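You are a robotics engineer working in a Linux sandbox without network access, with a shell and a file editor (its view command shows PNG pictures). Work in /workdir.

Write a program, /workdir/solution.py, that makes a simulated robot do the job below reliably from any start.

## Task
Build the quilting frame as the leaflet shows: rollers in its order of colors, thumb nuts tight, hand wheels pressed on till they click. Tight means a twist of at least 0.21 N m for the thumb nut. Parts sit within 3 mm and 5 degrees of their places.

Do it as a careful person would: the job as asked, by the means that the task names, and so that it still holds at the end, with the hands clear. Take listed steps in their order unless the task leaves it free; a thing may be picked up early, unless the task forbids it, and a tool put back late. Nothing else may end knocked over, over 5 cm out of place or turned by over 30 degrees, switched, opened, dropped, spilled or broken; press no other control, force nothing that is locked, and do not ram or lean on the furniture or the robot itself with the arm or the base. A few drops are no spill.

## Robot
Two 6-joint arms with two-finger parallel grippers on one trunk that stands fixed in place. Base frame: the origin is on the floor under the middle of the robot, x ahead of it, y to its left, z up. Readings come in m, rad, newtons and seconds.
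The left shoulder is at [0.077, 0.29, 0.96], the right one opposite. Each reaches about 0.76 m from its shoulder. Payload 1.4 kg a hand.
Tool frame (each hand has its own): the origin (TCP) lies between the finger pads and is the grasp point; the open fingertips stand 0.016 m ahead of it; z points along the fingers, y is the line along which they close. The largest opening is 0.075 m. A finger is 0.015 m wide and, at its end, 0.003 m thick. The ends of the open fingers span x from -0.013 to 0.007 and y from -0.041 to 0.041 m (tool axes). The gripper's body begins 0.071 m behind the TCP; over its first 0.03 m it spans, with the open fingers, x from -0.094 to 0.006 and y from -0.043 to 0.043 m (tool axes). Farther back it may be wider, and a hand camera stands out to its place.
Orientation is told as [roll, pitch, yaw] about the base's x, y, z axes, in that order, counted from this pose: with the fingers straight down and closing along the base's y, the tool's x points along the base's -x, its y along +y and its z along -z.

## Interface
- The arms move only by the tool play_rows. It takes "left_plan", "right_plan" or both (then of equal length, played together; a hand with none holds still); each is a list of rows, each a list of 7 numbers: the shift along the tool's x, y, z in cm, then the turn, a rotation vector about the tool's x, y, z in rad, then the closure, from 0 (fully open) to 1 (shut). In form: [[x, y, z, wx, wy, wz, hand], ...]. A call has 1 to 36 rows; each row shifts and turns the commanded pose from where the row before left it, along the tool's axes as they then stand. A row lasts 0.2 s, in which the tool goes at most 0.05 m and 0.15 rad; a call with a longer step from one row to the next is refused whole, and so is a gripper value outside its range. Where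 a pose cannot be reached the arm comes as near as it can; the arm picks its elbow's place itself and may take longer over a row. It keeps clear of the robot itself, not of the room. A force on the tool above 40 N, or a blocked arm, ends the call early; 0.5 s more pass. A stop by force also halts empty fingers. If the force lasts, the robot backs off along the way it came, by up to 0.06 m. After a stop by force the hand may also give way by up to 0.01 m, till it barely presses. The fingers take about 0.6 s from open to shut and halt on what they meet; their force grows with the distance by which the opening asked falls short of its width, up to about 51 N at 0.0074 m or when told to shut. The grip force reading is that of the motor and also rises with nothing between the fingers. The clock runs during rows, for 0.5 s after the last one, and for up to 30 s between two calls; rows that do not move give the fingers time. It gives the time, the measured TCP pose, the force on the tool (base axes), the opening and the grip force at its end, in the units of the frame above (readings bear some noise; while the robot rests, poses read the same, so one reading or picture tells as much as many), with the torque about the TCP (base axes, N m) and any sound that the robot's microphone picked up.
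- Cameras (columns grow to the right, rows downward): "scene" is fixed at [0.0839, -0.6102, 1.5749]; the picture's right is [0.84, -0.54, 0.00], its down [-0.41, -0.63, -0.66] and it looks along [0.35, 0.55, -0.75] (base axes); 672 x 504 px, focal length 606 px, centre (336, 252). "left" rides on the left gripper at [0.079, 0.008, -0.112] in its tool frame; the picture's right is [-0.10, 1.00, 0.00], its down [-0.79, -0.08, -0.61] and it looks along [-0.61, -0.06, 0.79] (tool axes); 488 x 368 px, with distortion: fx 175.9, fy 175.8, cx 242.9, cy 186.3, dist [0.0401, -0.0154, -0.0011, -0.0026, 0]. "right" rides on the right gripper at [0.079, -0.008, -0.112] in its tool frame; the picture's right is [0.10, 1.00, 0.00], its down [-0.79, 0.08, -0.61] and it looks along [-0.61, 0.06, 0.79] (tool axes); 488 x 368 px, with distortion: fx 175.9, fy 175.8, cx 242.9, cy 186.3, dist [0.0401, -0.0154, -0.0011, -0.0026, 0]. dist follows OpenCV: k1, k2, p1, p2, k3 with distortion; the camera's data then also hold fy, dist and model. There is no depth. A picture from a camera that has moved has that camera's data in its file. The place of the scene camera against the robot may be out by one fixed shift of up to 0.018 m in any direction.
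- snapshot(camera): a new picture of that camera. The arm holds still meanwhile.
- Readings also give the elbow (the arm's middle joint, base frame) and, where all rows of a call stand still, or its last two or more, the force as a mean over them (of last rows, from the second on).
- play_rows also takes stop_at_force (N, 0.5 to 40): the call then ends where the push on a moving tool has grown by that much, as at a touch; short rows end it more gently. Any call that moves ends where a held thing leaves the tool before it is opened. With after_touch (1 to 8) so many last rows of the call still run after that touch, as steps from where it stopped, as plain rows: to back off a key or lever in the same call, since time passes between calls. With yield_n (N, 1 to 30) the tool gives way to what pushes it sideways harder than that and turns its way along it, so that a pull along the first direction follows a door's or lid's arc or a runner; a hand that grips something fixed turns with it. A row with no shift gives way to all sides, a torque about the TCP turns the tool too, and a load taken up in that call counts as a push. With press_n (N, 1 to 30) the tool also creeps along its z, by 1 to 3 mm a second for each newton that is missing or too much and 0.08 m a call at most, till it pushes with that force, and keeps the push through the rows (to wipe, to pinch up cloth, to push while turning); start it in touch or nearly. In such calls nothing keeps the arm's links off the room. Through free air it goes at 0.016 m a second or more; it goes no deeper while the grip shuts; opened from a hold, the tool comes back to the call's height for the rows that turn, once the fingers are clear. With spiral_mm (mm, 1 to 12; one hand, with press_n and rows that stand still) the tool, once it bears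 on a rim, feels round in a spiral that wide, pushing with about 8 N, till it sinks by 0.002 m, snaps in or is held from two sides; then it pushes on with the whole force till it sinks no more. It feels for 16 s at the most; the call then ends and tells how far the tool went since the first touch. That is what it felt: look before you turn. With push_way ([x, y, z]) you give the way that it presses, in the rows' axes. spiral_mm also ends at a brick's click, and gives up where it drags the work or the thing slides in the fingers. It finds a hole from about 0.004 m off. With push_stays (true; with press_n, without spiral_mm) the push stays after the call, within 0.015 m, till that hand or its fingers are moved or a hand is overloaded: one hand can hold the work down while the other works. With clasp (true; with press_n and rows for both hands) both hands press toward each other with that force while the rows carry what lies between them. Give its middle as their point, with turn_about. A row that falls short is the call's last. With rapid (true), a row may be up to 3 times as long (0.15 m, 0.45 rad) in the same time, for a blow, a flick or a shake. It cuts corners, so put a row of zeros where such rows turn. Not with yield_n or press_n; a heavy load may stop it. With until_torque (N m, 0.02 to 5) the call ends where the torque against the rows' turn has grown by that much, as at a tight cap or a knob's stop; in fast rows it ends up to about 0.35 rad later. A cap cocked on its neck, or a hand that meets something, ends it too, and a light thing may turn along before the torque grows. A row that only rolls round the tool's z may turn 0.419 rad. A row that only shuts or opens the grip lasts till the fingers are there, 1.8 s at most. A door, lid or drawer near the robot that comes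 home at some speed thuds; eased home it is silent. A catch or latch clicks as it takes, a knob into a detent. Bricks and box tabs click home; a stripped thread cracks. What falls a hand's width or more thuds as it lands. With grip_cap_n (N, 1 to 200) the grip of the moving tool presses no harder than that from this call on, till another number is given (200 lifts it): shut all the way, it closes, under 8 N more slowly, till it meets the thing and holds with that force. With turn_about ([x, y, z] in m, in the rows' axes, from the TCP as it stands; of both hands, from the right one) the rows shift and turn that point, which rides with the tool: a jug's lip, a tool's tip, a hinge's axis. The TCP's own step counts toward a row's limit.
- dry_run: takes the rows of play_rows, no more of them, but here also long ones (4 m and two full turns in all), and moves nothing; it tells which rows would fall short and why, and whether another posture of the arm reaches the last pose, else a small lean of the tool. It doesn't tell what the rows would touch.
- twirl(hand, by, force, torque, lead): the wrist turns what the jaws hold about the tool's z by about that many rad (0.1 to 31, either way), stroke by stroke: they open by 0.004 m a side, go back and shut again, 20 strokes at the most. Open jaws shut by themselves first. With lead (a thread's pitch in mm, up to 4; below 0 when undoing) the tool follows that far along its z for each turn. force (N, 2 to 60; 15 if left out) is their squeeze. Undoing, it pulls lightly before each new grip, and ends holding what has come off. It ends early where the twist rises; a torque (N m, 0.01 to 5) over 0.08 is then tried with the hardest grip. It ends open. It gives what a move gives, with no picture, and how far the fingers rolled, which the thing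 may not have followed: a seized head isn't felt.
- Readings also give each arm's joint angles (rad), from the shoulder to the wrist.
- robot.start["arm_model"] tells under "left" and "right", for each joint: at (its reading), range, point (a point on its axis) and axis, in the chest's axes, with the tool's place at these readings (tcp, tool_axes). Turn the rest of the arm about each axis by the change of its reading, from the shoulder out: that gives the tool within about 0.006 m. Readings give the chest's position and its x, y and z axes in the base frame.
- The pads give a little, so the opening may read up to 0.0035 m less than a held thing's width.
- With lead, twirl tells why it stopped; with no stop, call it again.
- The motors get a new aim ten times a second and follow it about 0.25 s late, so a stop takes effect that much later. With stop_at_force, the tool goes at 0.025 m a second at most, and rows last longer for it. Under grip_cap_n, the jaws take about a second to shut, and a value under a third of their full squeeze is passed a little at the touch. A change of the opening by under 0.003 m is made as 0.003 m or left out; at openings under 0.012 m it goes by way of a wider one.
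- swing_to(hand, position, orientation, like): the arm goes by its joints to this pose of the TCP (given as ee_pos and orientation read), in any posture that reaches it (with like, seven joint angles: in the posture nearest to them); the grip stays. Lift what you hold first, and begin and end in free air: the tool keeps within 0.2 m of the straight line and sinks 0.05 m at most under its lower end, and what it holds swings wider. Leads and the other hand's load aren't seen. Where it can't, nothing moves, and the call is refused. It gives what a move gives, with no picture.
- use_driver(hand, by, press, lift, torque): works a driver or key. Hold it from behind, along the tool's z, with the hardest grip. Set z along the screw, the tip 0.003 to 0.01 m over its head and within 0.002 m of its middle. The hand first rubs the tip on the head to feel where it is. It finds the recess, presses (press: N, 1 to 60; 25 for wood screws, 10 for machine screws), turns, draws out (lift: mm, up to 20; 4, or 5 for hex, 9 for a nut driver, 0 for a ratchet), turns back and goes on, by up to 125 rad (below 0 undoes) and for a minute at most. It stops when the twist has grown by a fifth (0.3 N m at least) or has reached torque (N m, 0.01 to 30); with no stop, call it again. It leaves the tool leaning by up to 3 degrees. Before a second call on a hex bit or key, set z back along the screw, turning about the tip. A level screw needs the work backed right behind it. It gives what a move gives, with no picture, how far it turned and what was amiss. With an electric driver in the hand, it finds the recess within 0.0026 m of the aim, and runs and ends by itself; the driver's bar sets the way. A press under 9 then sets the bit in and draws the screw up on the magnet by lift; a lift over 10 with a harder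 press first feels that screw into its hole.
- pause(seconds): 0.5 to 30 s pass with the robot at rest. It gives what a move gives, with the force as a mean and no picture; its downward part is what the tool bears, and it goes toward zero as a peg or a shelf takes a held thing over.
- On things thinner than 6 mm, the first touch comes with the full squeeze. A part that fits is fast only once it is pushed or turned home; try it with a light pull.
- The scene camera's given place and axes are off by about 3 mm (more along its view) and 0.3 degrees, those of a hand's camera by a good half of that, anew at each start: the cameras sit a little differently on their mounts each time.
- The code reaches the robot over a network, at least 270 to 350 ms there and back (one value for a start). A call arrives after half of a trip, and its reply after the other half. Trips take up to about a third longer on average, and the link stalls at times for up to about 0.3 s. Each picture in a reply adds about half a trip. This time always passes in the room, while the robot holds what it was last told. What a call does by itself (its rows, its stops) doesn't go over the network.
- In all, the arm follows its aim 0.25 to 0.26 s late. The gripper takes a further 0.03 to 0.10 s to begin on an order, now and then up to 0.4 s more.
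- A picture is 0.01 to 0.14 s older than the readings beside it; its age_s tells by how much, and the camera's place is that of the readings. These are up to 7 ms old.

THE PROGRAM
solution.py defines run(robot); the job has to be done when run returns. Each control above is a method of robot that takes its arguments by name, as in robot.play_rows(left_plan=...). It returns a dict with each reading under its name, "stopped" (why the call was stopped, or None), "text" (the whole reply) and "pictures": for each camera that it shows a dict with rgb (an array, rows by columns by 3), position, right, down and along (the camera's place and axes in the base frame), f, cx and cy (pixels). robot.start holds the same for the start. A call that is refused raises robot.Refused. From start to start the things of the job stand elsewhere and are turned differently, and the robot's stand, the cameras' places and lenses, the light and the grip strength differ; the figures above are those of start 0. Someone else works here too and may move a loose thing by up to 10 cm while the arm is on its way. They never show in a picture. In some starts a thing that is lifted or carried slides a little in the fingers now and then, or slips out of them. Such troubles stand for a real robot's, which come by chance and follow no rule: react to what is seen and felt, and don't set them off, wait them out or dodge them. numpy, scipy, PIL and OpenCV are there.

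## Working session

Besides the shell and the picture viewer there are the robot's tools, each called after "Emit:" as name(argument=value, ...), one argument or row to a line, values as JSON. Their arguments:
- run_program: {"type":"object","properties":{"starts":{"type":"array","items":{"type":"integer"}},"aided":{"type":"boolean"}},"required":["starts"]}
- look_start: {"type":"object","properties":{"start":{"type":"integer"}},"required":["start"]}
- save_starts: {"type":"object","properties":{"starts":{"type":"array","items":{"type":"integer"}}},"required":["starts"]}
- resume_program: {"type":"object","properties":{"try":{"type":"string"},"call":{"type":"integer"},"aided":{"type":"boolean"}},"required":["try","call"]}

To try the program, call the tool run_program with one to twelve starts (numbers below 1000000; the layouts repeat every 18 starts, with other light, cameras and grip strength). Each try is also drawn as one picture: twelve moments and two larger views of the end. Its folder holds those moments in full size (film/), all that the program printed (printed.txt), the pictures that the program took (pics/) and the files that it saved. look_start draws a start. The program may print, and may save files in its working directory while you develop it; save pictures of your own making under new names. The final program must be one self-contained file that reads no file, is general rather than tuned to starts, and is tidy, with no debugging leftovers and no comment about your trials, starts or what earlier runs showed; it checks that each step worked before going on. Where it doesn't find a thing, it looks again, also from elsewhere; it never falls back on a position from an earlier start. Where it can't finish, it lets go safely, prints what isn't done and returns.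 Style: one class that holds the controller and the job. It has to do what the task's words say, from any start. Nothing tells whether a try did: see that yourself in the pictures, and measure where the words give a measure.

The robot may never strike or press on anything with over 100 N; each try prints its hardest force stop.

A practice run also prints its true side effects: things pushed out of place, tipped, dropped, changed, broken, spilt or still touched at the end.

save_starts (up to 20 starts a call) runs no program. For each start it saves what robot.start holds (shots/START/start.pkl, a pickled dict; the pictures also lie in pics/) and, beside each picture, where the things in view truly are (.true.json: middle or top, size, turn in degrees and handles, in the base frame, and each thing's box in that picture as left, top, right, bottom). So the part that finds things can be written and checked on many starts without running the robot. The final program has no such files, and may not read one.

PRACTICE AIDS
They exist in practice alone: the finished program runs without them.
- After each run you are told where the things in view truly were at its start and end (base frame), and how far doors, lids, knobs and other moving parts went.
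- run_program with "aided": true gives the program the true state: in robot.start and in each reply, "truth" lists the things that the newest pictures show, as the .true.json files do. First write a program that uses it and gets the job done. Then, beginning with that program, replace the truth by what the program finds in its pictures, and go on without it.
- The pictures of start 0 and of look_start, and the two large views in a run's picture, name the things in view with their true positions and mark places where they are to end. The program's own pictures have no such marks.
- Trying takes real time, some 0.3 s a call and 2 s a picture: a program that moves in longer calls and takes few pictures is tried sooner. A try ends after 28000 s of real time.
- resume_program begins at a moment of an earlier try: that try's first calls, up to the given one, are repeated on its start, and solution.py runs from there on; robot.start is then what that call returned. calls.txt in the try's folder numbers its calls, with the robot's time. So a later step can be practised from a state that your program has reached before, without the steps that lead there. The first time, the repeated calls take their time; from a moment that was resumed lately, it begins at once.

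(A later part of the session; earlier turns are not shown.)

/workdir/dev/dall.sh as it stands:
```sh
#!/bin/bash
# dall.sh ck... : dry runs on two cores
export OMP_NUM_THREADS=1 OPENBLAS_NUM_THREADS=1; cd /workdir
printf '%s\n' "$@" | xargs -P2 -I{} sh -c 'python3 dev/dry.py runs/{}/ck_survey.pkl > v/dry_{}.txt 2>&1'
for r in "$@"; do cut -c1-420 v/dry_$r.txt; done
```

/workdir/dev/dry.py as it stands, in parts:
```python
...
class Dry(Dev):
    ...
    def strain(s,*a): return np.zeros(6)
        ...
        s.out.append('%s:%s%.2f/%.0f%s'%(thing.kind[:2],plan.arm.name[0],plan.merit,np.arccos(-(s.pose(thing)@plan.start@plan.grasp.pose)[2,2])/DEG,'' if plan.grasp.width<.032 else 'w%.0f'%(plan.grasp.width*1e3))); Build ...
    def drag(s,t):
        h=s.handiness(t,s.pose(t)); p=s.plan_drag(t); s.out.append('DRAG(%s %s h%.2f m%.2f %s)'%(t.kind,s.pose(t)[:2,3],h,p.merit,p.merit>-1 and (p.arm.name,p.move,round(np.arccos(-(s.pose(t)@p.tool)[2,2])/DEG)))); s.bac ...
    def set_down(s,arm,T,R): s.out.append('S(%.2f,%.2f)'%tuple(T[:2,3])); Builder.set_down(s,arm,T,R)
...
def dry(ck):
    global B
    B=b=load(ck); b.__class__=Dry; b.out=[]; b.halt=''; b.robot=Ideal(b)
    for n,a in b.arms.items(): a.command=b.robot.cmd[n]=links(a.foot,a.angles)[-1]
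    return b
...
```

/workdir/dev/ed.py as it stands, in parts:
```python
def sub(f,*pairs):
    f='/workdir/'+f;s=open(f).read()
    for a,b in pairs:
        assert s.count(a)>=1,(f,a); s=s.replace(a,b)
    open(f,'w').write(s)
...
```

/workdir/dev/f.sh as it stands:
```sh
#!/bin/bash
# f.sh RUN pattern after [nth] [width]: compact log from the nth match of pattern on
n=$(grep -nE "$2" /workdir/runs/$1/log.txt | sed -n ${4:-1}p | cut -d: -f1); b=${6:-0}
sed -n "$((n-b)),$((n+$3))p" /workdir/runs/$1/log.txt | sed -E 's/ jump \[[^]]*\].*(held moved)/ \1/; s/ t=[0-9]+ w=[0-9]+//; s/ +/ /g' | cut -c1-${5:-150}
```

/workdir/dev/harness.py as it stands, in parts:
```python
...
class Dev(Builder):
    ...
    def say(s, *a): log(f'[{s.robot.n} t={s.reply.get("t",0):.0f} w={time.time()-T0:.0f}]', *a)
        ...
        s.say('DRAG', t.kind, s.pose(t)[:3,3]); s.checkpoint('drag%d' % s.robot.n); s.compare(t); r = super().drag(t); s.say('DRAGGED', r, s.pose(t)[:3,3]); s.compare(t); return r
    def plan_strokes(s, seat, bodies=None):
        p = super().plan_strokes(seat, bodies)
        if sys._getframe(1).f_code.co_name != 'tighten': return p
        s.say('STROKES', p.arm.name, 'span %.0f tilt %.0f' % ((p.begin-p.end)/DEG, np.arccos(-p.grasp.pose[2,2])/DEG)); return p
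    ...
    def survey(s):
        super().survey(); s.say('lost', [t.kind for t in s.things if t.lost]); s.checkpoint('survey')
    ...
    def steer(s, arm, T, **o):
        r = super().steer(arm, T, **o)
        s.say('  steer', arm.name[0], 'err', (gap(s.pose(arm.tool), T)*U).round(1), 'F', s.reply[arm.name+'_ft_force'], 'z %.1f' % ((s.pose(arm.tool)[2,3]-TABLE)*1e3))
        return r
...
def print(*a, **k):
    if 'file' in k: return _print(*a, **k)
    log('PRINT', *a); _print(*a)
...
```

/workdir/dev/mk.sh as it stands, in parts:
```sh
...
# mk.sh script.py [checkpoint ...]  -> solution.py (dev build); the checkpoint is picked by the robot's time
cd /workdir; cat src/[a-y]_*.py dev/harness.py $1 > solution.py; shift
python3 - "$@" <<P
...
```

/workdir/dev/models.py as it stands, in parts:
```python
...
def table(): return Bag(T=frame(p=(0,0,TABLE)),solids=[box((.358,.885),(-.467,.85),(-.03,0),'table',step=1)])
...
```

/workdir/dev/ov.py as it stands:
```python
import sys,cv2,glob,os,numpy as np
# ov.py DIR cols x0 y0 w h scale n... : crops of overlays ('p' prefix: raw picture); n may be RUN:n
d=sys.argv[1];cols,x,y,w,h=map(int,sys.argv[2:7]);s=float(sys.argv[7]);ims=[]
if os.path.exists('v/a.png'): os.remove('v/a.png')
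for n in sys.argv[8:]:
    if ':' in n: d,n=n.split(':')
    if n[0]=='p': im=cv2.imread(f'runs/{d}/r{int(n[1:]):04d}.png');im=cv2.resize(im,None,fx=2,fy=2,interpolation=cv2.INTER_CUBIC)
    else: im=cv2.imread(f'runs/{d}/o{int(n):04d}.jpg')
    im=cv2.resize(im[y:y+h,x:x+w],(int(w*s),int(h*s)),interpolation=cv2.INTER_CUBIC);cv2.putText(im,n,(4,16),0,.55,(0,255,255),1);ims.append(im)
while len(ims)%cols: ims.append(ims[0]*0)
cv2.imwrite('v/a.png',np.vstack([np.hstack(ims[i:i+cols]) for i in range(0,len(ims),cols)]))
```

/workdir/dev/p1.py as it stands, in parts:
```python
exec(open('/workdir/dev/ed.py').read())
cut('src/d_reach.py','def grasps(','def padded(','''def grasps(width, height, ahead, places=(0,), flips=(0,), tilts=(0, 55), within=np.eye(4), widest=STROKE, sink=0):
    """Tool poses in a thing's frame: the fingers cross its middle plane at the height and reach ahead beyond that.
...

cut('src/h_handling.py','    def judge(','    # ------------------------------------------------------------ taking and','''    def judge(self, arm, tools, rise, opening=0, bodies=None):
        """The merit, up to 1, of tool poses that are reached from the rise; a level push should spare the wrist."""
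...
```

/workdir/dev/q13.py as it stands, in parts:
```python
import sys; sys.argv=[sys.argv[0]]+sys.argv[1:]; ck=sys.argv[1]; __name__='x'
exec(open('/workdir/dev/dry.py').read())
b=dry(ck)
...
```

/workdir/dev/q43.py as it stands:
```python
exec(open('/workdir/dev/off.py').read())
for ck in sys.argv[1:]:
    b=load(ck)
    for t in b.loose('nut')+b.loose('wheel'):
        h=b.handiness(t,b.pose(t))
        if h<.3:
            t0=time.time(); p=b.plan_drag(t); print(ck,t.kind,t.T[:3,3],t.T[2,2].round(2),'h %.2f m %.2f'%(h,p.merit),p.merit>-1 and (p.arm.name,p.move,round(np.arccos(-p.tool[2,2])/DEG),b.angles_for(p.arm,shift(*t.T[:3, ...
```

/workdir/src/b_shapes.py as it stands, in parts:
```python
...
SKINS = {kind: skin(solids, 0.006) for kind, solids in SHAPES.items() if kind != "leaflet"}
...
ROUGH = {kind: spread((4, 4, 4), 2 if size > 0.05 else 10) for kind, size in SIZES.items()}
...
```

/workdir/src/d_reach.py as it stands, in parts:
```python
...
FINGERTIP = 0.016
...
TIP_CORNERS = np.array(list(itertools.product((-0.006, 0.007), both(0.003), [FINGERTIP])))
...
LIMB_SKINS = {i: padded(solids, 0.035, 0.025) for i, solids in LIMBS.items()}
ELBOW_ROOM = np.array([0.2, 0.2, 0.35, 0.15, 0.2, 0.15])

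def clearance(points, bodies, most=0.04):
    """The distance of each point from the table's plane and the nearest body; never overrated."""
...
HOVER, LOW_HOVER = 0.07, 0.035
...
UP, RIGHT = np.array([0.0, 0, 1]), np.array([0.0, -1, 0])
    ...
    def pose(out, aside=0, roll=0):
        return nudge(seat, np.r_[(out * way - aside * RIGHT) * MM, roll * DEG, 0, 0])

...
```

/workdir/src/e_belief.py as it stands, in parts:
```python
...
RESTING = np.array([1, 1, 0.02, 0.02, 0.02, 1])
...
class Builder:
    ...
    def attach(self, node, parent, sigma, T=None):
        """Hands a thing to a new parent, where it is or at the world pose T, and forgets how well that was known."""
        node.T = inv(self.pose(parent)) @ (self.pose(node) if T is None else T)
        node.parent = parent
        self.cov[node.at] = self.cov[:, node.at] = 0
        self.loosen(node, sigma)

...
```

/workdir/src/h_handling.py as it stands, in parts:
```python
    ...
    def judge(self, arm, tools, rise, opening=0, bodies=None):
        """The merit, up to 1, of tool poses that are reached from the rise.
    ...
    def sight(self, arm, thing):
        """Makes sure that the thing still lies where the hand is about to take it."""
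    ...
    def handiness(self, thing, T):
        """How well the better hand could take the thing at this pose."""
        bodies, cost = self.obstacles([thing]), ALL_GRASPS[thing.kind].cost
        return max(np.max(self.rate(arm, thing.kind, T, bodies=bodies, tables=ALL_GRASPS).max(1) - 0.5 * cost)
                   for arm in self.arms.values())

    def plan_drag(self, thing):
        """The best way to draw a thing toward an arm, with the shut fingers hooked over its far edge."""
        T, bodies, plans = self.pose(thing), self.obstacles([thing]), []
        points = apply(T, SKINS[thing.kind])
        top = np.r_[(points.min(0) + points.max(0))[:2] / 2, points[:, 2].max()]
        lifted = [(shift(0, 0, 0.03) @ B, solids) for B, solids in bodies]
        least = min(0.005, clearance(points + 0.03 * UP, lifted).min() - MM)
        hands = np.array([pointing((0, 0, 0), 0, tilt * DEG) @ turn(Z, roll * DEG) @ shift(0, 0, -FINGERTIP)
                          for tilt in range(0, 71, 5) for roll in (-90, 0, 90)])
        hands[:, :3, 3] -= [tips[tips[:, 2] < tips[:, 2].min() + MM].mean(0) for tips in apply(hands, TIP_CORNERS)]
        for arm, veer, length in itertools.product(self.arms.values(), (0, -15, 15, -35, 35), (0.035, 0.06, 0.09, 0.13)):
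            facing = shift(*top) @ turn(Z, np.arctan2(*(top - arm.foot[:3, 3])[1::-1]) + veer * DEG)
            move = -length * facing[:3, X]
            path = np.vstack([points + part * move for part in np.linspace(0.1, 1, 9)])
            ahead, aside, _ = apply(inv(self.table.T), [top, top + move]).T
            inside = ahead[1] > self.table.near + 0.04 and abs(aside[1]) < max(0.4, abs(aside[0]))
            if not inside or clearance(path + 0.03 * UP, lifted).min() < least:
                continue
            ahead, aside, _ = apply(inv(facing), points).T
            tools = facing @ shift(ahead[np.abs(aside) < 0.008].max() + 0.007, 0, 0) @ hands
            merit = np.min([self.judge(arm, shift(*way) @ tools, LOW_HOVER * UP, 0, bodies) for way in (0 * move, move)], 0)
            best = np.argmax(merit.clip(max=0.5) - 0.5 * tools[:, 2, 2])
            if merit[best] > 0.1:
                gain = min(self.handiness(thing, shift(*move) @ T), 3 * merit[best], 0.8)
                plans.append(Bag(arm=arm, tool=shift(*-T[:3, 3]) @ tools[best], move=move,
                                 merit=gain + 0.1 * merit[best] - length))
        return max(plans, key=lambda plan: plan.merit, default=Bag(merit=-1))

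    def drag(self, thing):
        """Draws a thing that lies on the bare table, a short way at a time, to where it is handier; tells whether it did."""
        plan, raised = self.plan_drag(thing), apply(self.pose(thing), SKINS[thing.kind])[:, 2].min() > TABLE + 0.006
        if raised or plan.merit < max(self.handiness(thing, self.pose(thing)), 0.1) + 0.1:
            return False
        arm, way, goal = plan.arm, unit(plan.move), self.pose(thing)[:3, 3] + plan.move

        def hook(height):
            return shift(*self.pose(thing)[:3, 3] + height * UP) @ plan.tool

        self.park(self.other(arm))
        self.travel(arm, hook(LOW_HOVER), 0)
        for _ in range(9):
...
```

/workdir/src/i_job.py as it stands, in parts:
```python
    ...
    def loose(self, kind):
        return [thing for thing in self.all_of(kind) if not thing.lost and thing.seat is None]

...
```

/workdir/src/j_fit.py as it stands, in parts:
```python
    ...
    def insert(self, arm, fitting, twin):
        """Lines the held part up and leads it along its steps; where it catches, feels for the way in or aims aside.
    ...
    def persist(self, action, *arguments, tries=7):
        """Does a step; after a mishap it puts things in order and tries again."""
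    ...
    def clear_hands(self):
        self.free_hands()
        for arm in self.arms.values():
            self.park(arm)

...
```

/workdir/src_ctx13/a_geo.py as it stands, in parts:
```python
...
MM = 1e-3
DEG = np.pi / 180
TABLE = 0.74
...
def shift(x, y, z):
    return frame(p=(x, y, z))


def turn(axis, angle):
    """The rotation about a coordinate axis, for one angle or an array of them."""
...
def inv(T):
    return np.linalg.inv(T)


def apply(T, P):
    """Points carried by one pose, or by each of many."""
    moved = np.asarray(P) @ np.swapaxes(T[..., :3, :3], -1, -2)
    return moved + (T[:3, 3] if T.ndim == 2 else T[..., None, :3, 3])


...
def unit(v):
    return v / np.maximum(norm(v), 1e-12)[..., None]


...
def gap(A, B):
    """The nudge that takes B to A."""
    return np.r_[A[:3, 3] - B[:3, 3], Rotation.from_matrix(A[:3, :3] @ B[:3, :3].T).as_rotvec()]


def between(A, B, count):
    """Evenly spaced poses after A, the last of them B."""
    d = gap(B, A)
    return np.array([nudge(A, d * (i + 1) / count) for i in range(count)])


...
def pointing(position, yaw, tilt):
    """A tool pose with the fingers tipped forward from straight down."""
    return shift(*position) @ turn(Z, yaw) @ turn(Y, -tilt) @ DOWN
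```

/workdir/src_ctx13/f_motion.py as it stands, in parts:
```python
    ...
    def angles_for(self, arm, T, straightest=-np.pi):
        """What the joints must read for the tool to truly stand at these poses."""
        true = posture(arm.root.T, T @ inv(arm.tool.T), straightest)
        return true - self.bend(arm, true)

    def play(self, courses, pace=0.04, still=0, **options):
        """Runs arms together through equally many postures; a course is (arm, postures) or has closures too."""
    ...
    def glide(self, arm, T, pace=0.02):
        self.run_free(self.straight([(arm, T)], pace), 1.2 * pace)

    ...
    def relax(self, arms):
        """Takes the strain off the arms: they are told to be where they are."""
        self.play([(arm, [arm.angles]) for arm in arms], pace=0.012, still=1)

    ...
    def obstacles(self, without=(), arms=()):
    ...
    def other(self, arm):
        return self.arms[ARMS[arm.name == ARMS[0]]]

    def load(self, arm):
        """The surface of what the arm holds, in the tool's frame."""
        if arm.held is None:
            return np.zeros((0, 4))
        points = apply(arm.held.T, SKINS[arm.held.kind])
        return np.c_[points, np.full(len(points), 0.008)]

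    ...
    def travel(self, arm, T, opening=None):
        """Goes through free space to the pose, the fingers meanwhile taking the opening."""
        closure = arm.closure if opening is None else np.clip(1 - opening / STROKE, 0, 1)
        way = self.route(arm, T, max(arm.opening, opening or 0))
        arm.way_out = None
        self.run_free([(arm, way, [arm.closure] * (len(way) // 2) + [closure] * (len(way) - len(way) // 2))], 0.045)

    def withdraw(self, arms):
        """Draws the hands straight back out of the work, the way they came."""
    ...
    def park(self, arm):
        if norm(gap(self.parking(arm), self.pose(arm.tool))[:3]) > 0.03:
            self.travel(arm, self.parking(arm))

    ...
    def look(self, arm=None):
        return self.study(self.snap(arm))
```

```bash
cd /workdir; python3 - <<'EOF'
s=open('src/h_handling.py').read(); i=s.index('    def plan_drag')
open('src/h_handling.py','w').write(s[:i]+'''    def plan_drag(self, thing):
        """The best way to draw a thing toward an arm, with the shut fingers hooked over its far edge or else on its top."""
        T, bodies, plans = self.pose(thing), self.obstacles([thing]), []
        points = apply(T, SKINS[thing.kind])
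        top = np.r_[(points.min(0) + points.max(0))[:2] / 2, points[:, 2].max()]
        lifted = [(shift(0, 0, 0.03) @ B, solids) for B, solids in bodies]
        least = min(0.005, clearance(points + 0.03 * UP, lifted).min() - MM)
        for arm, veer, length in itertools.product(self.arms.values(), (0, -15, 15, -35, 35), (0.02, 0.04, 0.08, 0.13)):
            facing = shift(*top) @ turn(Z, np.arctan2(*(top - arm.foot[:3, 3])[1::-1]) + veer * DEG)
            move = -length * facing[:3, X]
            path = np.vstack([points + part * move for part in np.linspace(0.1, 1, 9)])
            ahead, aside, _ = apply(inv(self.table.T), [top, top + move]).T
            inside = ahead[1] > self.table.near + 0.04 and abs(aside[1]) < max(0.4, abs(aside[0]))
            if not inside or clearance(path + 0.03 * UP, lifted).min() < least:
                continue
            ahead, aside, _ = apply(inv(facing), points).T
            for beyond in (0.007, 0.002, -0.004):
                tools = facing @ shift(ahead[np.abs(aside) < 0.008].max() + beyond, 0, 0) @ HOOKS
                merit = np.minimum(*(self.judge(arm, shift(*way) @ tools, LOW_HOVER * UP, 0, bodies) for way in (0 * move, move)))
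                best = np.argmax(merit.clip(max=0.5) - 0.5 * tools[:, 2, 2])
                if merit[best] > 0.2:
                    gain = min(self.handiness(thing, shift(*move) @ T), 0.8) + 0.1 * merit[best] + 10 * beyond - length
                    plans.append(Bag(arm=arm, tool=shift(*-T[:3, 3]) @ tools[best], way=unit(move), merit=gain,
                                     stroke=0.019 + beyond))
                    break
        return max(plans, key=lambda plan: plan.merit, default=Bag(merit=-1))

    def pull(self, thing, plan):
        """Draws the thing by one stroke, which is too short for the fingers to slide over it and tip it."""
        def hook(height):
            return shift(*self.pose(thing)[:3, 3] + height * UP) @ plan.tool

        arm = plan.arm
        self.park(self.other(arm))
        self.travel(arm, hook(LOW_HOVER), 0)
        self.sight(arm, thing)
        arm.way_out = LOW_HOVER * UP
        self.glide(arm, hook(0.018))
        for height in (0.01, 0.003, -0.002):
            self.steer(arm, hook(height))
        course, touch = between(hook(-0.002), shift(*plan.stroke * plan.way) @ hook(-0.002), 6), self.pose(arm.tool)
        ahead = arm.bias + self.strain(arm, self.pose(thing)[:3, 3], -2 * UP)
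        self.play([(arm, self.angles_for(arm, course) + ahead)], pace=0.004, still=2)
        moved = 0.7 * gap(self.pose(arm.tool), touch)[:3] @ plan.way
        self.attach(thing, None, ROUGH[thing.kind] * RESTING, shift(*moved * plan.way) @ self.pose(thing))
        self.relax([arm])
        arm.way_out = LOW_HOVER * UP - 0.005 * plan.way
        self.withdraw([arm])
        self.look(arm)

    def drag(self, thing):
        """Draws a thing that lies on the bare table to where it is handier, if there is such a place; tells whether it did."""
        for strokes in range(12):
            plan, raised = self.plan_drag(thing), apply(self.pose(thing), SKINS[thing.kind])[:, 2].min() > TABLE + 0.006
            if raised or plan.merit < max(self.handiness(thing, self.pose(thing)), 0.1) + 0.2:
                break
            self.pull(thing, plan)
        return strokes > 0
''')
import sys; sys.path.insert(0,'dev')
from ed import *
sub('src/d_reach.py',('''ELBOW_ROOM = np.array''','''HOOKS = np.array([pointing((0, 0, 0), 0, tilt * DEG) @ turn(Z, roll * DEG) @ shift(0, 0, -FINGERTIP)
                  for tilt in range(0, 71, 5) for roll in (-90, 0, 90)])
HOOKS[:, :3, 3] -= [tips[tips[:, 2] < tips[:, 2].min() + MM].mean(0) for tips in apply(HOOKS, TIP_CORNERS)]
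ELBOW_ROOM = np.array'''))
sub('dev/harness.py',("    def plan_strokes(s","""    def pull(s, t, p):
        s.say('PULL', s.pose(t)[:3,3], p.arm.name, 'stroke', p.stroke, 'tilt %.0f' % (np.arccos(-p.tool[2,2])/DEG)); super().pull(t, p); s.say('PULLED', s.pose(t)[:3,3], '%.2f' % t.match)
    def plan_strokes(s"""))
sub('dev/dry.py',("    def drag(s,t):\n        h=s.handiness(t,s.pose(t)); p=s.plan_drag(t); s.out.append('DRAG(%s %s h%.2f m%.2f %s)'%(t.kind,s.pose(t)[:2,3],h,p.merit,p.merit>-1 and (p.arm.name,p.move,round(np.arccos(-(s.pose(t)@p.tool)[2,2])/DEG)))); s.backing=getattr(p,'arm',None); r=Builder.drag(s,t); s.backing=None; return r",
"    def drag(s,t): return Builder.drag(s,t)\n    def pull(s,t,p): s.out.append('P%s%.0f/%.0f'%(p.arm.name[0],p.stroke*1e3,np.arccos(-p.tool[2,2])/DEG)); s.backing=p.arm; Builder.pull(s,t,p); s.backing=None"))
EOF
sed -i 's/p.move,/p.way,p.stroke,/' dev/q43.py; python3 dev/q43.py runs/030_start96/ck_drag535.pkl runs/030_start96/ck_drag557.pkl runs/029_start76/ck_drag515.pkl runs/030_start101/ck_survey.pkl; cat dev/mk.sh; cat dev/x0.py
```

```text
runs/030_start96/ck_drag535.pkl nut [ 0.747 -0.346  0.74 ] 1.0 h -0.54 m 0.87 ('right', array([-0.998,  0.067, -0.   ]), 0.026, 65, array([-0.103,  1.514, -0.827, -1.717,  0.037, -1.522])) 1.1s
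runs/030_start96/ck_drag535.pkl wheel [0.755 0.196 0.74 ] 1.0 h -0.27 m 0.86 ('left', array([-0.917,  0.398, -0.   ]), 0.026, 55, array([-0.131,  1.471, -0.912, -1.462, -0.232, -1.76 ])) 1.2s
runs/030_start96/ck_drag557.pkl nut [ 0.715 -0.356  0.746] 0.66 h -0.11 m 0.82 ('right', array([-0.944,  0.329, -0.   ]), 0.026, 50, array([-0.054,  1.33 , -0.721, -1.362, -0.215, -1.72 ])) 1.9s
runs/030_start96/ck_drag557.pkl wheel [0.755 0.196 0.74 ] 1.0 h -0.23 m 0.86 ('left', array([-0.917,  0.398, -0.   ]), 0.026, 55, array([-0.131,  1.47 , -0.909, -1.464, -0.235, -1.76 ])) 1.2s
runs/029_start76/ck_drag515.pkl nut [ 0.776 -0.422  0.74 ] 1.0 h -0.55 m 0.73 ('right', array([-0.986,  0.168, -0.   ]), 0.015, 70, array([-0.099,  1.584, -0.887, -1.873, -0.05 ,  1.522])) 0.8s
runs/030_start101/ck_survey.pkl wheel [ 0.757 -0.227  0.74 ] 1.0 h -0.06 m 0.87 ('right', array([-0.988,  0.157, -0.   ]), 0.026, 50, array([ 0.061,  1.373, -0.779, -1.453, -0.143, -1.818])) 1.6s
#!/bin/bash
# mk.sh script.py [checkpoint ...]  -> solution.py (dev build); the checkpoint is picked by the robot's time
cd /workdir; cat src/[a-y]_*.py dev/harness.py $1 > solution.py; shift
python3 - "$@" <<P
import pickle,numpy,sys
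cks={}
for f in sys.argv[1:]:
    n,st=pickle.load(open(f,'rb')); print(f,'call',n); cks['/workdir/'+f]=(st['reply']['t'],list(st['reply']['left_ee_pos']))
open('solution.py','a').write('CK=%r\n'%cks)
P
python3 -m py_compile solution.py
def script(b): b.build()
```

```bash
cd /workdir; cat > dev/x12.py <<'EOF'
def script(b):
    b.survey()
    for t in b.loose('nut') + b.loose('wheel'):
        if b.handiness(t, b.pose(t)) < 0.3:
            b.persist(b.drag, t); b.say('HANDY', b.handiness(t, b.pose(t)))
    b.clear_hands()
EOF
dev/mk.sh dev/x12.py; (nohup dev/dall.sh $(cat dev/layouts.txt) > v/dall.out 2>&1 &)
```

```text
(no output)
```

Emit:
run_program(
  starts=[76,94,96,78],
  aided=true,
)

```text
start 76: the program ran to its end; ended at 173 s after 61 calls; force stops 0; side effects: none; picture: runs/031_start76/film.png
truly, at the start (base frame, m): frame base middle [0.537, -0.014, 0.792], turned -97.0 degrees; side cheek middle [0.56, -0.19, 0.767], turned -90.0 degrees; cap rail middle [0.514, -0.3, 0.747], turned -99.0 degrees; side cheek middle [0.519, -0.236, 0.767], turned -90.0 degrees; cap rail middle [0.547, -0.361, 0.747], turned -86.0 degrees; orange roller middle [0.563, 0.167, 0.76], turned -90.0 degrees; white roller middle [0.563, 0.271, 0.76], turned -90.0 degrees; blue roller middle [0.563, 0.219, 0.76], turned -90.0 degrees; washer middle [0.485, 0.463, 0.756], turned -15.0 degrees; washer middle [0.537, 0.448, 0.756], turned -15.0 degrees; washer middle [0.589, 0.434, 0.756], turned -15.0 degrees; washer middle [0.641, 0.42, 0.756], turned -15.0 degrees; hand wheel middle [0.418, 0.356, 0.749], turned 4.0 degrees; hand wheel middle [0.524, 0.345, 0.749], turned 2.0 degrees; hand wheel middle [0.654, 0.346, 0.749], turned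 -7.0 degrees; thumb nut middle [0.441, -0.421, 0.748], turned 8.0 degrees
truly, at the end (base frame, m): frame base middle [0.537, -0.014, 0.792], turned -97.0 degrees; side cheek middle [0.56, -0.19, 0.767], turned -90.0 degrees; cap rail middle [0.514, -0.3, 0.747], turned -99.0 degrees; side cheek middle [0.519, -0.236, 0.767], turned -90.0 degrees; cap rail middle [0.547, -0.361, 0.747], turned -86.0 degrees; orange roller middle [0.563, 0.167, 0.76], turned -90.0 degrees; white roller middle [0.563, 0.271, 0.76], turned -90.0 degrees; blue roller middle [0.563, 0.219, 0.76], turned -90.0 degrees; washer middle [0.485, 0.463, 0.756], turned -15.0 degrees; washer middle [0.537, 0.448, 0.756], turned -15.0 degrees; washer middle [0.589, 0.434, 0.756], turned -15.0 degrees; washer middle [0.641, 0.42, 0.756], turned -15.0 degrees; hand wheel middle [0.418, 0.356, 0.749], turned 4.0 degrees; hand wheel middle [0.524, 0.345, 0.749], turned 2.0 degrees; hand wheel middle [0.654, 0.346, 0.749], turned -7.0 degrees; thumb nut middle [0.441, -0.421, 0.748], turned 8.0 degrees

start 94: the program ran to its end; ended at 229 s after 77 calls; force stops 0; side effects: none; picture: runs/031_start94/film.png
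truly, at the start (base frame, m): frame base middle [0.537, -0.014, 0.792], turned -97.0 degrees; side cheek middle [0.56, -0.19, 0.767], turned -90.0 degrees; cap rail middle [0.514, -0.3, 0.747], turned -99.0 degrees; side cheek middle [0.519, -0.236, 0.767], turned -90.0 degrees; cap rail middle [0.547, -0.361, 0.747], turned -86.0 degrees; orange roller middle [0.563, 0.167, 0.76], turned -90.0 degrees; white roller middle [0.563, 0.271, 0.76], turned -90.0 degrees; blue roller middle [0.563, 0.219, 0.76], turned -90.0 degrees; washer middle [0.485, 0.463, 0.756], turned -15.0 degrees; washer middle [0.537, 0.448, 0.756], turned -15.0 degrees; washer middle [0.589, 0.434, 0.756], turned -15.0 degrees; washer middle [0.641, 0.42, 0.756], turned -15.0 degrees; hand wheel middle [0.418, 0.356, 0.749], turned 4.0 degrees; hand wheel middle [0.524, 0.345, 0.749], turned 2.0 degrees; hand wheel middle [0.654, 0.346, 0.749], turned -7.0 degrees; thumb nut middle [0.441, -0.421, 0.748], turned 8.0 degrees
truly, at the end (base frame, m): frame base middle [0.537, -0.014, 0.792], turned -97.0 degrees; side cheek middle [0.56, -0.19, 0.767], turned -90.0 degrees; cap rail middle [0.514, -0.3, 0.747], turned -99.0 degrees; side cheek middle [0.519, -0.236, 0.767], turned -90.0 degrees; cap rail middle [0.547, -0.361, 0.747], turned -86.0 degrees; orange roller middle [0.563, 0.167, 0.76], turned -90.0 degrees; white roller middle [0.563, 0.271, 0.76], turned -90.0 degrees; blue roller middle [0.563, 0.219, 0.76], turned -90.0 degrees; washer middle [0.485, 0.463, 0.756], turned -15.0 degrees; washer middle [0.537, 0.448, 0.756], turned -15.0 degrees; washer middle [0.589, 0.434, 0.756], turned -15.0 degrees; washer middle [0.641, 0.42, 0.756], turned -15.0 degrees; hand wheel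 middle [0.418, 0.356, 0.749], turned 4.0 degrees; hand wheel middle [0.524, 0.345, 0.749], turned 2.0 degrees; hand wheel middle [0.654, 0.346, 0.749], turned -7.0 degrees; thumb nut middle [0.441, -0.421, 0.748], turned 8.0 degrees

start 96: the program ran to its end; ended at 216 s after 71 calls; force stops 0; side effects: none; picture: runs/031_start96/film.png
truly, at the start (base frame, m): frame base middle [0.539, -0.027, 0.792], turned -95.0 degrees; side cheek middle [0.51, -0.189, 0.767], turned -89.0 degrees; cap rail middle [0.573, -0.314, 0.747], turned -90.0 degrees; side cheek middle [0.509, -0.252, 0.767], turned -82.0 degrees; cap rail middle [0.576, -0.355, 0.747], turned -91.0 degrees; orange roller middle [0.573, 0.173, 0.76], turned -92.0 degrees; white roller middle [0.577, 0.277, 0.76], turned -92.0 degrees; blue roller middle [0.575, 0.225, 0.76], turned -92.0 degrees; washer middle [0.446, 0.404, 0.756], turned 12.0 degrees; washer middle [0.498, 0.416, 0.756], turned 12.0 degrees; washer middle [0.551, 0.428, 0.756], turned 12.0 degrees; washer middle [0.604, 0.439, 0.756], turned 12.0 degrees; hand wheel middle [0.465, 0.34, 0.749], turned -3.0 degrees; hand wheel middle [0.545, 0.336, 0.749], turned -3.0 degrees; hand wheel middle [0.759, 0.214, 0.749], turned 10.0 degrees; thumb nut middle [0.42, -0.359, 0.748], turned 23.0 degrees
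truly, at the end (base frame, m): frame base middle [0.539, -0.027, 0.792], turned -95.0 degrees; side cheek middle [0.51, -0.189, 0.767], turned -89.0 degrees; cap rail middle [0.573, -0.314, 0.747], turned -90.0 degrees; side cheek middle [0.509, -0.252, 0.767], turned -82.0 degrees; cap rail middle [0.576, -0.355, 0.747], turned -91.0 degrees; orange roller middle [0.573, 0.173, 0.76], turned -92.0 degrees; white roller middle [0.577, 0.277, 0.76], turned -92.0 degrees; blue roller middle [0.575, 0.225, 0.76], turned -92.0 degrees; washer middle [0.446, 0.404, 0.756], turned 12.0 degrees; washer middle [0.498, 0.416, 0.756], turned 12.0 degrees; washer middle [0.551, 0.428, 0.756], turned 12.0 degrees; washer middle [0.604, 0.439, 0.756], turned 12.0 degrees; hand wheel middle [0.465, 0.34, 0.749], turned -3.0 degrees; hand wheel middle [0.545, 0.336, 0.749], turned -3.0 degrees; hand wheel middle [0.759, 0.214, 0.749], turned 10.0 degrees; thumb nut middle [0.42, -0.359, 0.748], turned 23.0 degrees
Mishap: the nut has moved.

start 78: the program ran to its end; ended at 195 s after 68 calls; force stops 0; side effects: none; picture: runs/031_start78/film.png
truly, at the start (base frame, m): frame base middle [0.539, -0.027, 0.792], turned -95.0 degrees; side cheek middle [0.51, -0.189, 0.767], turned -89.0 degrees; cap rail middle [0.573, -0.314, 0.747], turned -90.0 degrees; side cheek middle [0.509, -0.252, 0.767], turned -82.0 degrees; cap rail middle [0.576, -0.355, 0.747], turned -91.0 degrees; orange roller middle [0.573, 0.173, 0.76], turned -92.0 degrees; white roller middle [0.577, 0.277, 0.76], turned -92.0 degrees; blue roller middle [0.575, 0.225, 0.76], turned -92.0 degrees; washer middle [0.446, 0.404, 0.756], turned 12.0 degrees; washer middle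 [0.498, 0.416, 0.756], turned 12.0 degrees; washer middle [0.551, 0.428, 0.756], turned 12.0 degrees; washer middle [0.604, 0.439, 0.756], turned 12.0 degrees; hand wheel middle [0.465, 0.34, 0.749], turned -3.0 degrees; hand wheel middle [0.545, 0.336, 0.749], turned -3.0 degrees; hand wheel middle [0.759, 0.214, 0.749], turned 10.0 degrees; thumb nut middle [0.42, -0.359, 0.748], turned 23.0 degrees
truly, at the end (base frame, m): frame base middle [0.539, -0.027, 0.792], turned -95.0 degrees; side cheek middle [0.51, -0.189, 0.767], turned -89.0 degrees; cap rail middle [0.573, -0.314, 0.747], turned -90.0 degrees; side cheek middle [0.509, -0.252, 0.767], turned -82.0 degrees; cap rail middle [0.576, -0.355, 0.747], turned -91.0 degrees; orange roller middle [0.573, 0.173, 0.76], turned -92.0 degrees; white roller middle [0.577, 0.277, 0.76], turned -92.0 degrees; blue roller middle [0.575, 0.225, 0.76], turned -92.0 degrees; washer middle [0.446, 0.404, 0.756], turned 12.0 degrees; washer middle [0.498, 0.416, 0.756], turned 12.0 degrees; washer middle [0.551, 0.428, 0.756], turned 12.0 degrees; washer middle [0.604, 0.439, 0.756], turned 12.0 degrees; hand wheel middle [0.465, 0.34, 0.749], turned -3.0 degrees; hand wheel middle [0.545, 0.336, 0.749], turned -3.0 degrees; hand wheel middle [0.759, 0.214, 0.749], turned 10.0 degrees; thumb nut middle [0.42, -0.359, 0.748], turned 23.0 degrees
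Mishap: the nut is no longer in its place.
Mishap: the nut has moved.
```

```bash
cd /workdir; for r in 76 94 96 78; do echo "== $r"; grep -E "PULL|PRINT|HANDY|FIND|!!" runs/031_start$r/log.txt | sed -E 's/ t=[0-9]+ w=[0-9]+//; s/ +/ /g; s/right|left//; s/stroke//' | cut -c1-90 | tr '\n' '|' ; echo; done; dev/f.sh 031_start76 "PULL " 9 1 150
```

```text
== 76
[16] PULL [ 0.776 -0.42 0.74 ]   0.015 tilt 70|[27] PULLED [ 0.768 -0.42 0.74 ] 0.60|[27] PULL [ 0.768 -0.42 0.74 ]   0.026 tilt 70|[37] PULLED [ 0.746 -0.414 0.74 ] 0.58|[37] PULL [ 0.746 -0.414 0.74 ]   0.026 tilt 55|[47] PULLED [ 0.726 -0.403 0.74 ] 0.56|[47] PULL [ 0.726 -0.403 0.74 ]   0.026 tilt 50|[58] PULLED [ 0.705 -0.4 0.74 ] 0.48|[58] HANDY 0.9042999962198454|
== 94
[33] PULL [ 0.774 -0.42 0.74 ]   0.020999999999999998 tilt 70|[44] PULLED [ 0.761 -0.42 0.74 ] 0.68|[44] PULL [ 0.761 -0.42 0.74 ]   0.026 tilt 65|[54] PULLED [ 0.74 -0.415 0.74 ] 0.58|[54] PULL [ 0.74 -0.415 0.74 ]   0.026 tilt 50|[64] PULLED [ 0.721 -0.403 0.74 ] 0.56|[64] PULL [ 0.721 -0.403 0.74 ]   0.026 tilt 45|[74] PULLED [ 0.702 -0.394 0.74 ] 0.62|[74] HANDY 0.9042386501736718|
== 96
[33] PULL [ 0.744 -0.333 0.74 ]   0.026 tilt 60|[44] PULLED [ 0.723 -0.33 0.74 ] 0.11|[44] PULL [ 0.723 -0.33 0.74 ]   0.026 tilt 55|PRINT Mishap: the nut has moved.|[48] PULL [ 0.736 -0.331 0.74 ]   0.026 tilt 60|[58] PULLED [ 0.723 -0.33 0.74 ] 0.53|[58] PULL [ 0.723 -0.33 0.74 ]   0.026 tilt 55|[68] PULLED [ 0.706 -0.331 0.74 ] 0.50|[68] HANDY 0.44464212952551896|[68] HANDY -0.34353800962730113|
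== 78
[16] PULL [ 0.752 -0.329 0.74 ]   0.026 tilt 60|PRINT Mishap: the nut is no longer in its place.|[31] FIND nut (array([ 0.752, -0.329, 0.74 ]), array([-0., 0., 1.])) ['0.74/1.02', '0.58/0|[31] PULL [ 0.752 -0.329 0.74 ]   0.026 tilt 60|[41] PULLED [ 0.735 -0.328 0.74 ] 0.16|[41] PULL [ 0.735 -0.328 0.74 ]   0.026 tilt 55|PRINT Mishap: the nut has moved.|[45] PULL [ 0.75 -0.328 0.74 ]   0.026 tilt 60|[55] PULLED [ 0.733 -0.329 0.74 ] 0.60|[55] PULL [ 0.733 -0.329 0.74 ]   0.026 tilt 55|[65] PULLED [ 0.714 -0.327 0.74 ] 0.47|[65] HANDY 0.43411934195322865|[65] HANDY -0.10229143940397788|
[16] PULL [ 0.776 -0.42 0.74 ] right stroke 0.015 tilt 70
[19] look 19 right jump [ 0.783 0.373 1.033 0.039 -0.059 0.067] nu6/43
[21] steer r err [ 0.2 -2. 1.6 -0.1 -0. -0.2] F [-6.9, 1.8, 3.9] z 37.0
[22] steer r err [-0.1 0.3 -0.8 0. 0.1 0. ] F [-9.5, 2.1, 4.1] z 27.6
[23] steer r err [ 0.5 0.2 0.8 -0. -0.1 0. ] F [-10.1, 2.4, 3.9] z 24.2
[27] look 27 right jump [-0.346 0.061 -0.372 0.014 0.004 -0.011] nu6/44
[27] PULLED [ 0.768 -0.42 0.74 ] 0.60
[27] PULL [ 0.768 -0.42 0.74 ] right stroke 0.026 tilt 70
[29] look 29 right jump [ 0.136 -0.146 0.469 -0.013 -0.006 0.013] nu6/45
[31] steer r err [ 0.3 -0.3 1. 0.1 -0.1 0.2] F [-9.2, 1.7, 4.8] z 36.4
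```

```bash
cd /workdir; dev/f.sh 031_start78 "PULL " 3 1 150;  dev/f.sh 031_start78 "PULL " 9 2 150; python3 dev/ov.py 031_start78 3 330 200 330 280 1.2 19 34 41; python3 - <<'EOF'
import pickle
rec=pickle.load(open('/workdir/runs/031_start78/rec.pkl','rb'))
for n,name,kw,r in rec:
    if (36<=n<=40 or 50<=n<=54) and 'right_ee_pos' in r: print(n,r['right_ee_pos'],r['right_ft_force'],[t['centre'] for t in r.get('truth') or [] if t['name']=='thumb nut'])
EOF
```

```text
[16] PULL [ 0.752 -0.329 0.74 ] right stroke 0.026 tilt 60
[20] look 20 right jump [4.799 4.098 2.976 0.273 0.048 0.089] ra3/37 ra5/59 nu1/10
PRINT Mishap: the nut is no longer in its place.
[22] jaws [('r', 0.01, 0.01, 0.0)]
[31] PULL [ 0.752 -0.329 0.74 ] right stroke 0.026 tilt 60
[33] look 33 right jump [-0.393 0.646 1.466 0.03 0.135 0.057] ra3/50 ra5/65 nu0/5
[35] steer r err [-1. -0.5 -1. -0.2 0.1 0.1] F [-2.8, 0.6, 3.1] z 36.7
[36] steer r err [ 0.3 -0.7 1.5 -0.2 -0. 0.1] F [-1.1, -0.1, 2.7] z 32.2
[37] steer r err [ 0.6 -0.4 2.6 -0.2 -0. 0.1] F [-1.1, -0.4, 2.5] z 28.3
[41] look 41 right jump [ 0.236 -0.265 -0.537 0.19 0.092 0.119] ra5/62 ra7/78 nu2/22
[41] PULLED [ 0.735 -0.328 0.74 ] 0.16
[41] PULL [ 0.735 -0.328 0.74 ] right stroke 0.026 tilt 55
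[43] look 43 right jump [-0.55 0.087 0.145 0.087 0.108 0.024] ra5/62 ra7/77 nu6/21
PRINT Mishap: the nut has moved.
36 [0.7726, -0.3259, 0.7434] [-1.1, -0.1, 2.7] [[0.479, -0.406, 0.748]]
37 [0.7728, -0.3246, 0.7395] [-1.1, -0.4, 2.5] [[0.479, -0.406, 0.748]]
38 [0.7488, -0.3239, 0.7392] [7.2, -0.2, -1.2] [[0.479, -0.406, 0.748]]
39 [0.7492, -0.3238, 0.7393] [-1.8, -0.5, 1.3] [[0.479, -0.406, 0.748]]
40 [0.7538, -0.3242, 0.7716] [6.3, -0.9, -4.2] [[0.479, -0.406, 0.748]]
50 [0.7733, -0.3243, 0.7434] [-0.8, 1.1, 2.4] [[0.479, -0.406, 0.748]]
51 [0.7723, -0.3259, 0.7383] [-3.5, 0.2, 2.9] [[0.479, -0.406, 0.748]]
52 [0.7484, -0.3255, 0.7378] [8.6, -0.2, -1.9] [[0.479, -0.406, 0.748]]
53 [0.748, -0.3264, 0.7379] [3.1, -0.3, -1.1] [[0.479, -0.406, 0.748]]
54 [0.7517, -0.3264, 0.768] [2.0, 0.3, -2.4] [[0.479, -0.406, 0.748]][ WARN:0@0.019] global loadsave.cpp:275 findDecoder imread_('runs/031_start78/o0019.jpg'): can't open/read file: check file path/integrity
Traceback (most recent call last):
  File "/workdir/dev/ov.py", line 9, in <module>
    im=cv2.resize(im[y:y+h,x:x+w],(int(w*s),int(h*s)),interpolation=cv2.INTER_CUBIC);cv2.putText(im,n,(4,16),0,.55,(0,255,255),1);ims.append(im)
                  ~~^^^^^^^^^^^^^
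TypeError: 'NoneType' object is not subscriptable
```

View /workdir/v/a.png

```text
The path /workdir/v/a.png does not exist. Please provide a valid path.
```

```bash
cd /workdir; python3 dev/ov.py 031_start78 3 330 200 330 280 1.1 20 33 41
```

```text
(no output)
```

View /workdir/v/a.png

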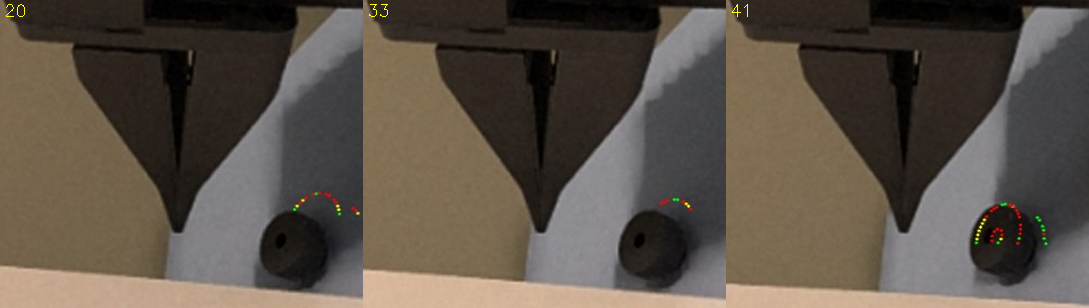

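```bash
cd /workdir; python3 dev/ov.py 031_start78 2 0 0 976 736 0.62 33 43; grep -E "look (2[2-9]|3[01]) " runs/031_start78/log.txt | sed -E 's/ t=[0-9]+ w=[0-9]+//; s/ +/ /g' | cut -c1-170 | head -8; grep -E "truly|thumb nut" runs/031_start78/printed.txt | head -3; cat shots/6/pics/*scene*.true.json 2>/dev/null | python3 -c "
import json,sys
d=json.load(sys.stdin); d=d if isinstance(d,list) else d.get('things',d)
print([(t['name'],t['centre']) for t in d if 'nut' in t['name']])"
```

```text
[28] look 24 right jump [-3.445 0.505 -1.616 -0.062 0.275 -0.036] ba4/8 ch8/51 ch9/44 ra7/74 ra9/83
[28] look 26 right jump [-1.622 1.423 -0.763 0.144 -0.015 -0.011] ba8/61 ch8/48 ch8/88 ra9/80 ra6/72
[28] look 28 scene jump [-0.284 0.104 0.008 -0.005 -0.013 0. ] ba9/267 or9/79 bl9/77 ch9/81 ch9/124 ra9/66 ra9/66 cr8/160 wh8/77 st8/58 wh8/17 wh8/18 wh8/17 nu10/4 nu9/21
[31] look 29 scene jump [-0.218 0.117 0.012 -0.006 -0.01 -0.002] ba9/268 or9/79 bl9/76 ch9/81 ch9/124 ra9/66 ra9/66 cr8/156 wh8/77 st9/58 wh9/17 wh8/18 wh8/17 nu10/3 nu9/
[31] look 30 scene jump [-0.192 0.083 0.019 -0.004 -0.009 -0. ] ba9/268 or9/79 bl9/76 ch9/81 ch9/124 ra9/66 ra9/66 cr8/157 wh8/76 st9/58 wh9/17 wh8/18 wh8/17 nu10/3 nu8/2
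[31] look 31 scene jump [-0.179 0.089 0.018 -0.004 -0.008 -0.001] ba9/267 or9/79 bl9/76 ch9/80 ch9/124 ra9/66 ra9/66 cr8/156 wh8/76 st8/58 wh8/17 wh8/17 wh8/17 nu10/3 nu8
[('thumb nut', [0.42, -0.359, 0.748])]
```

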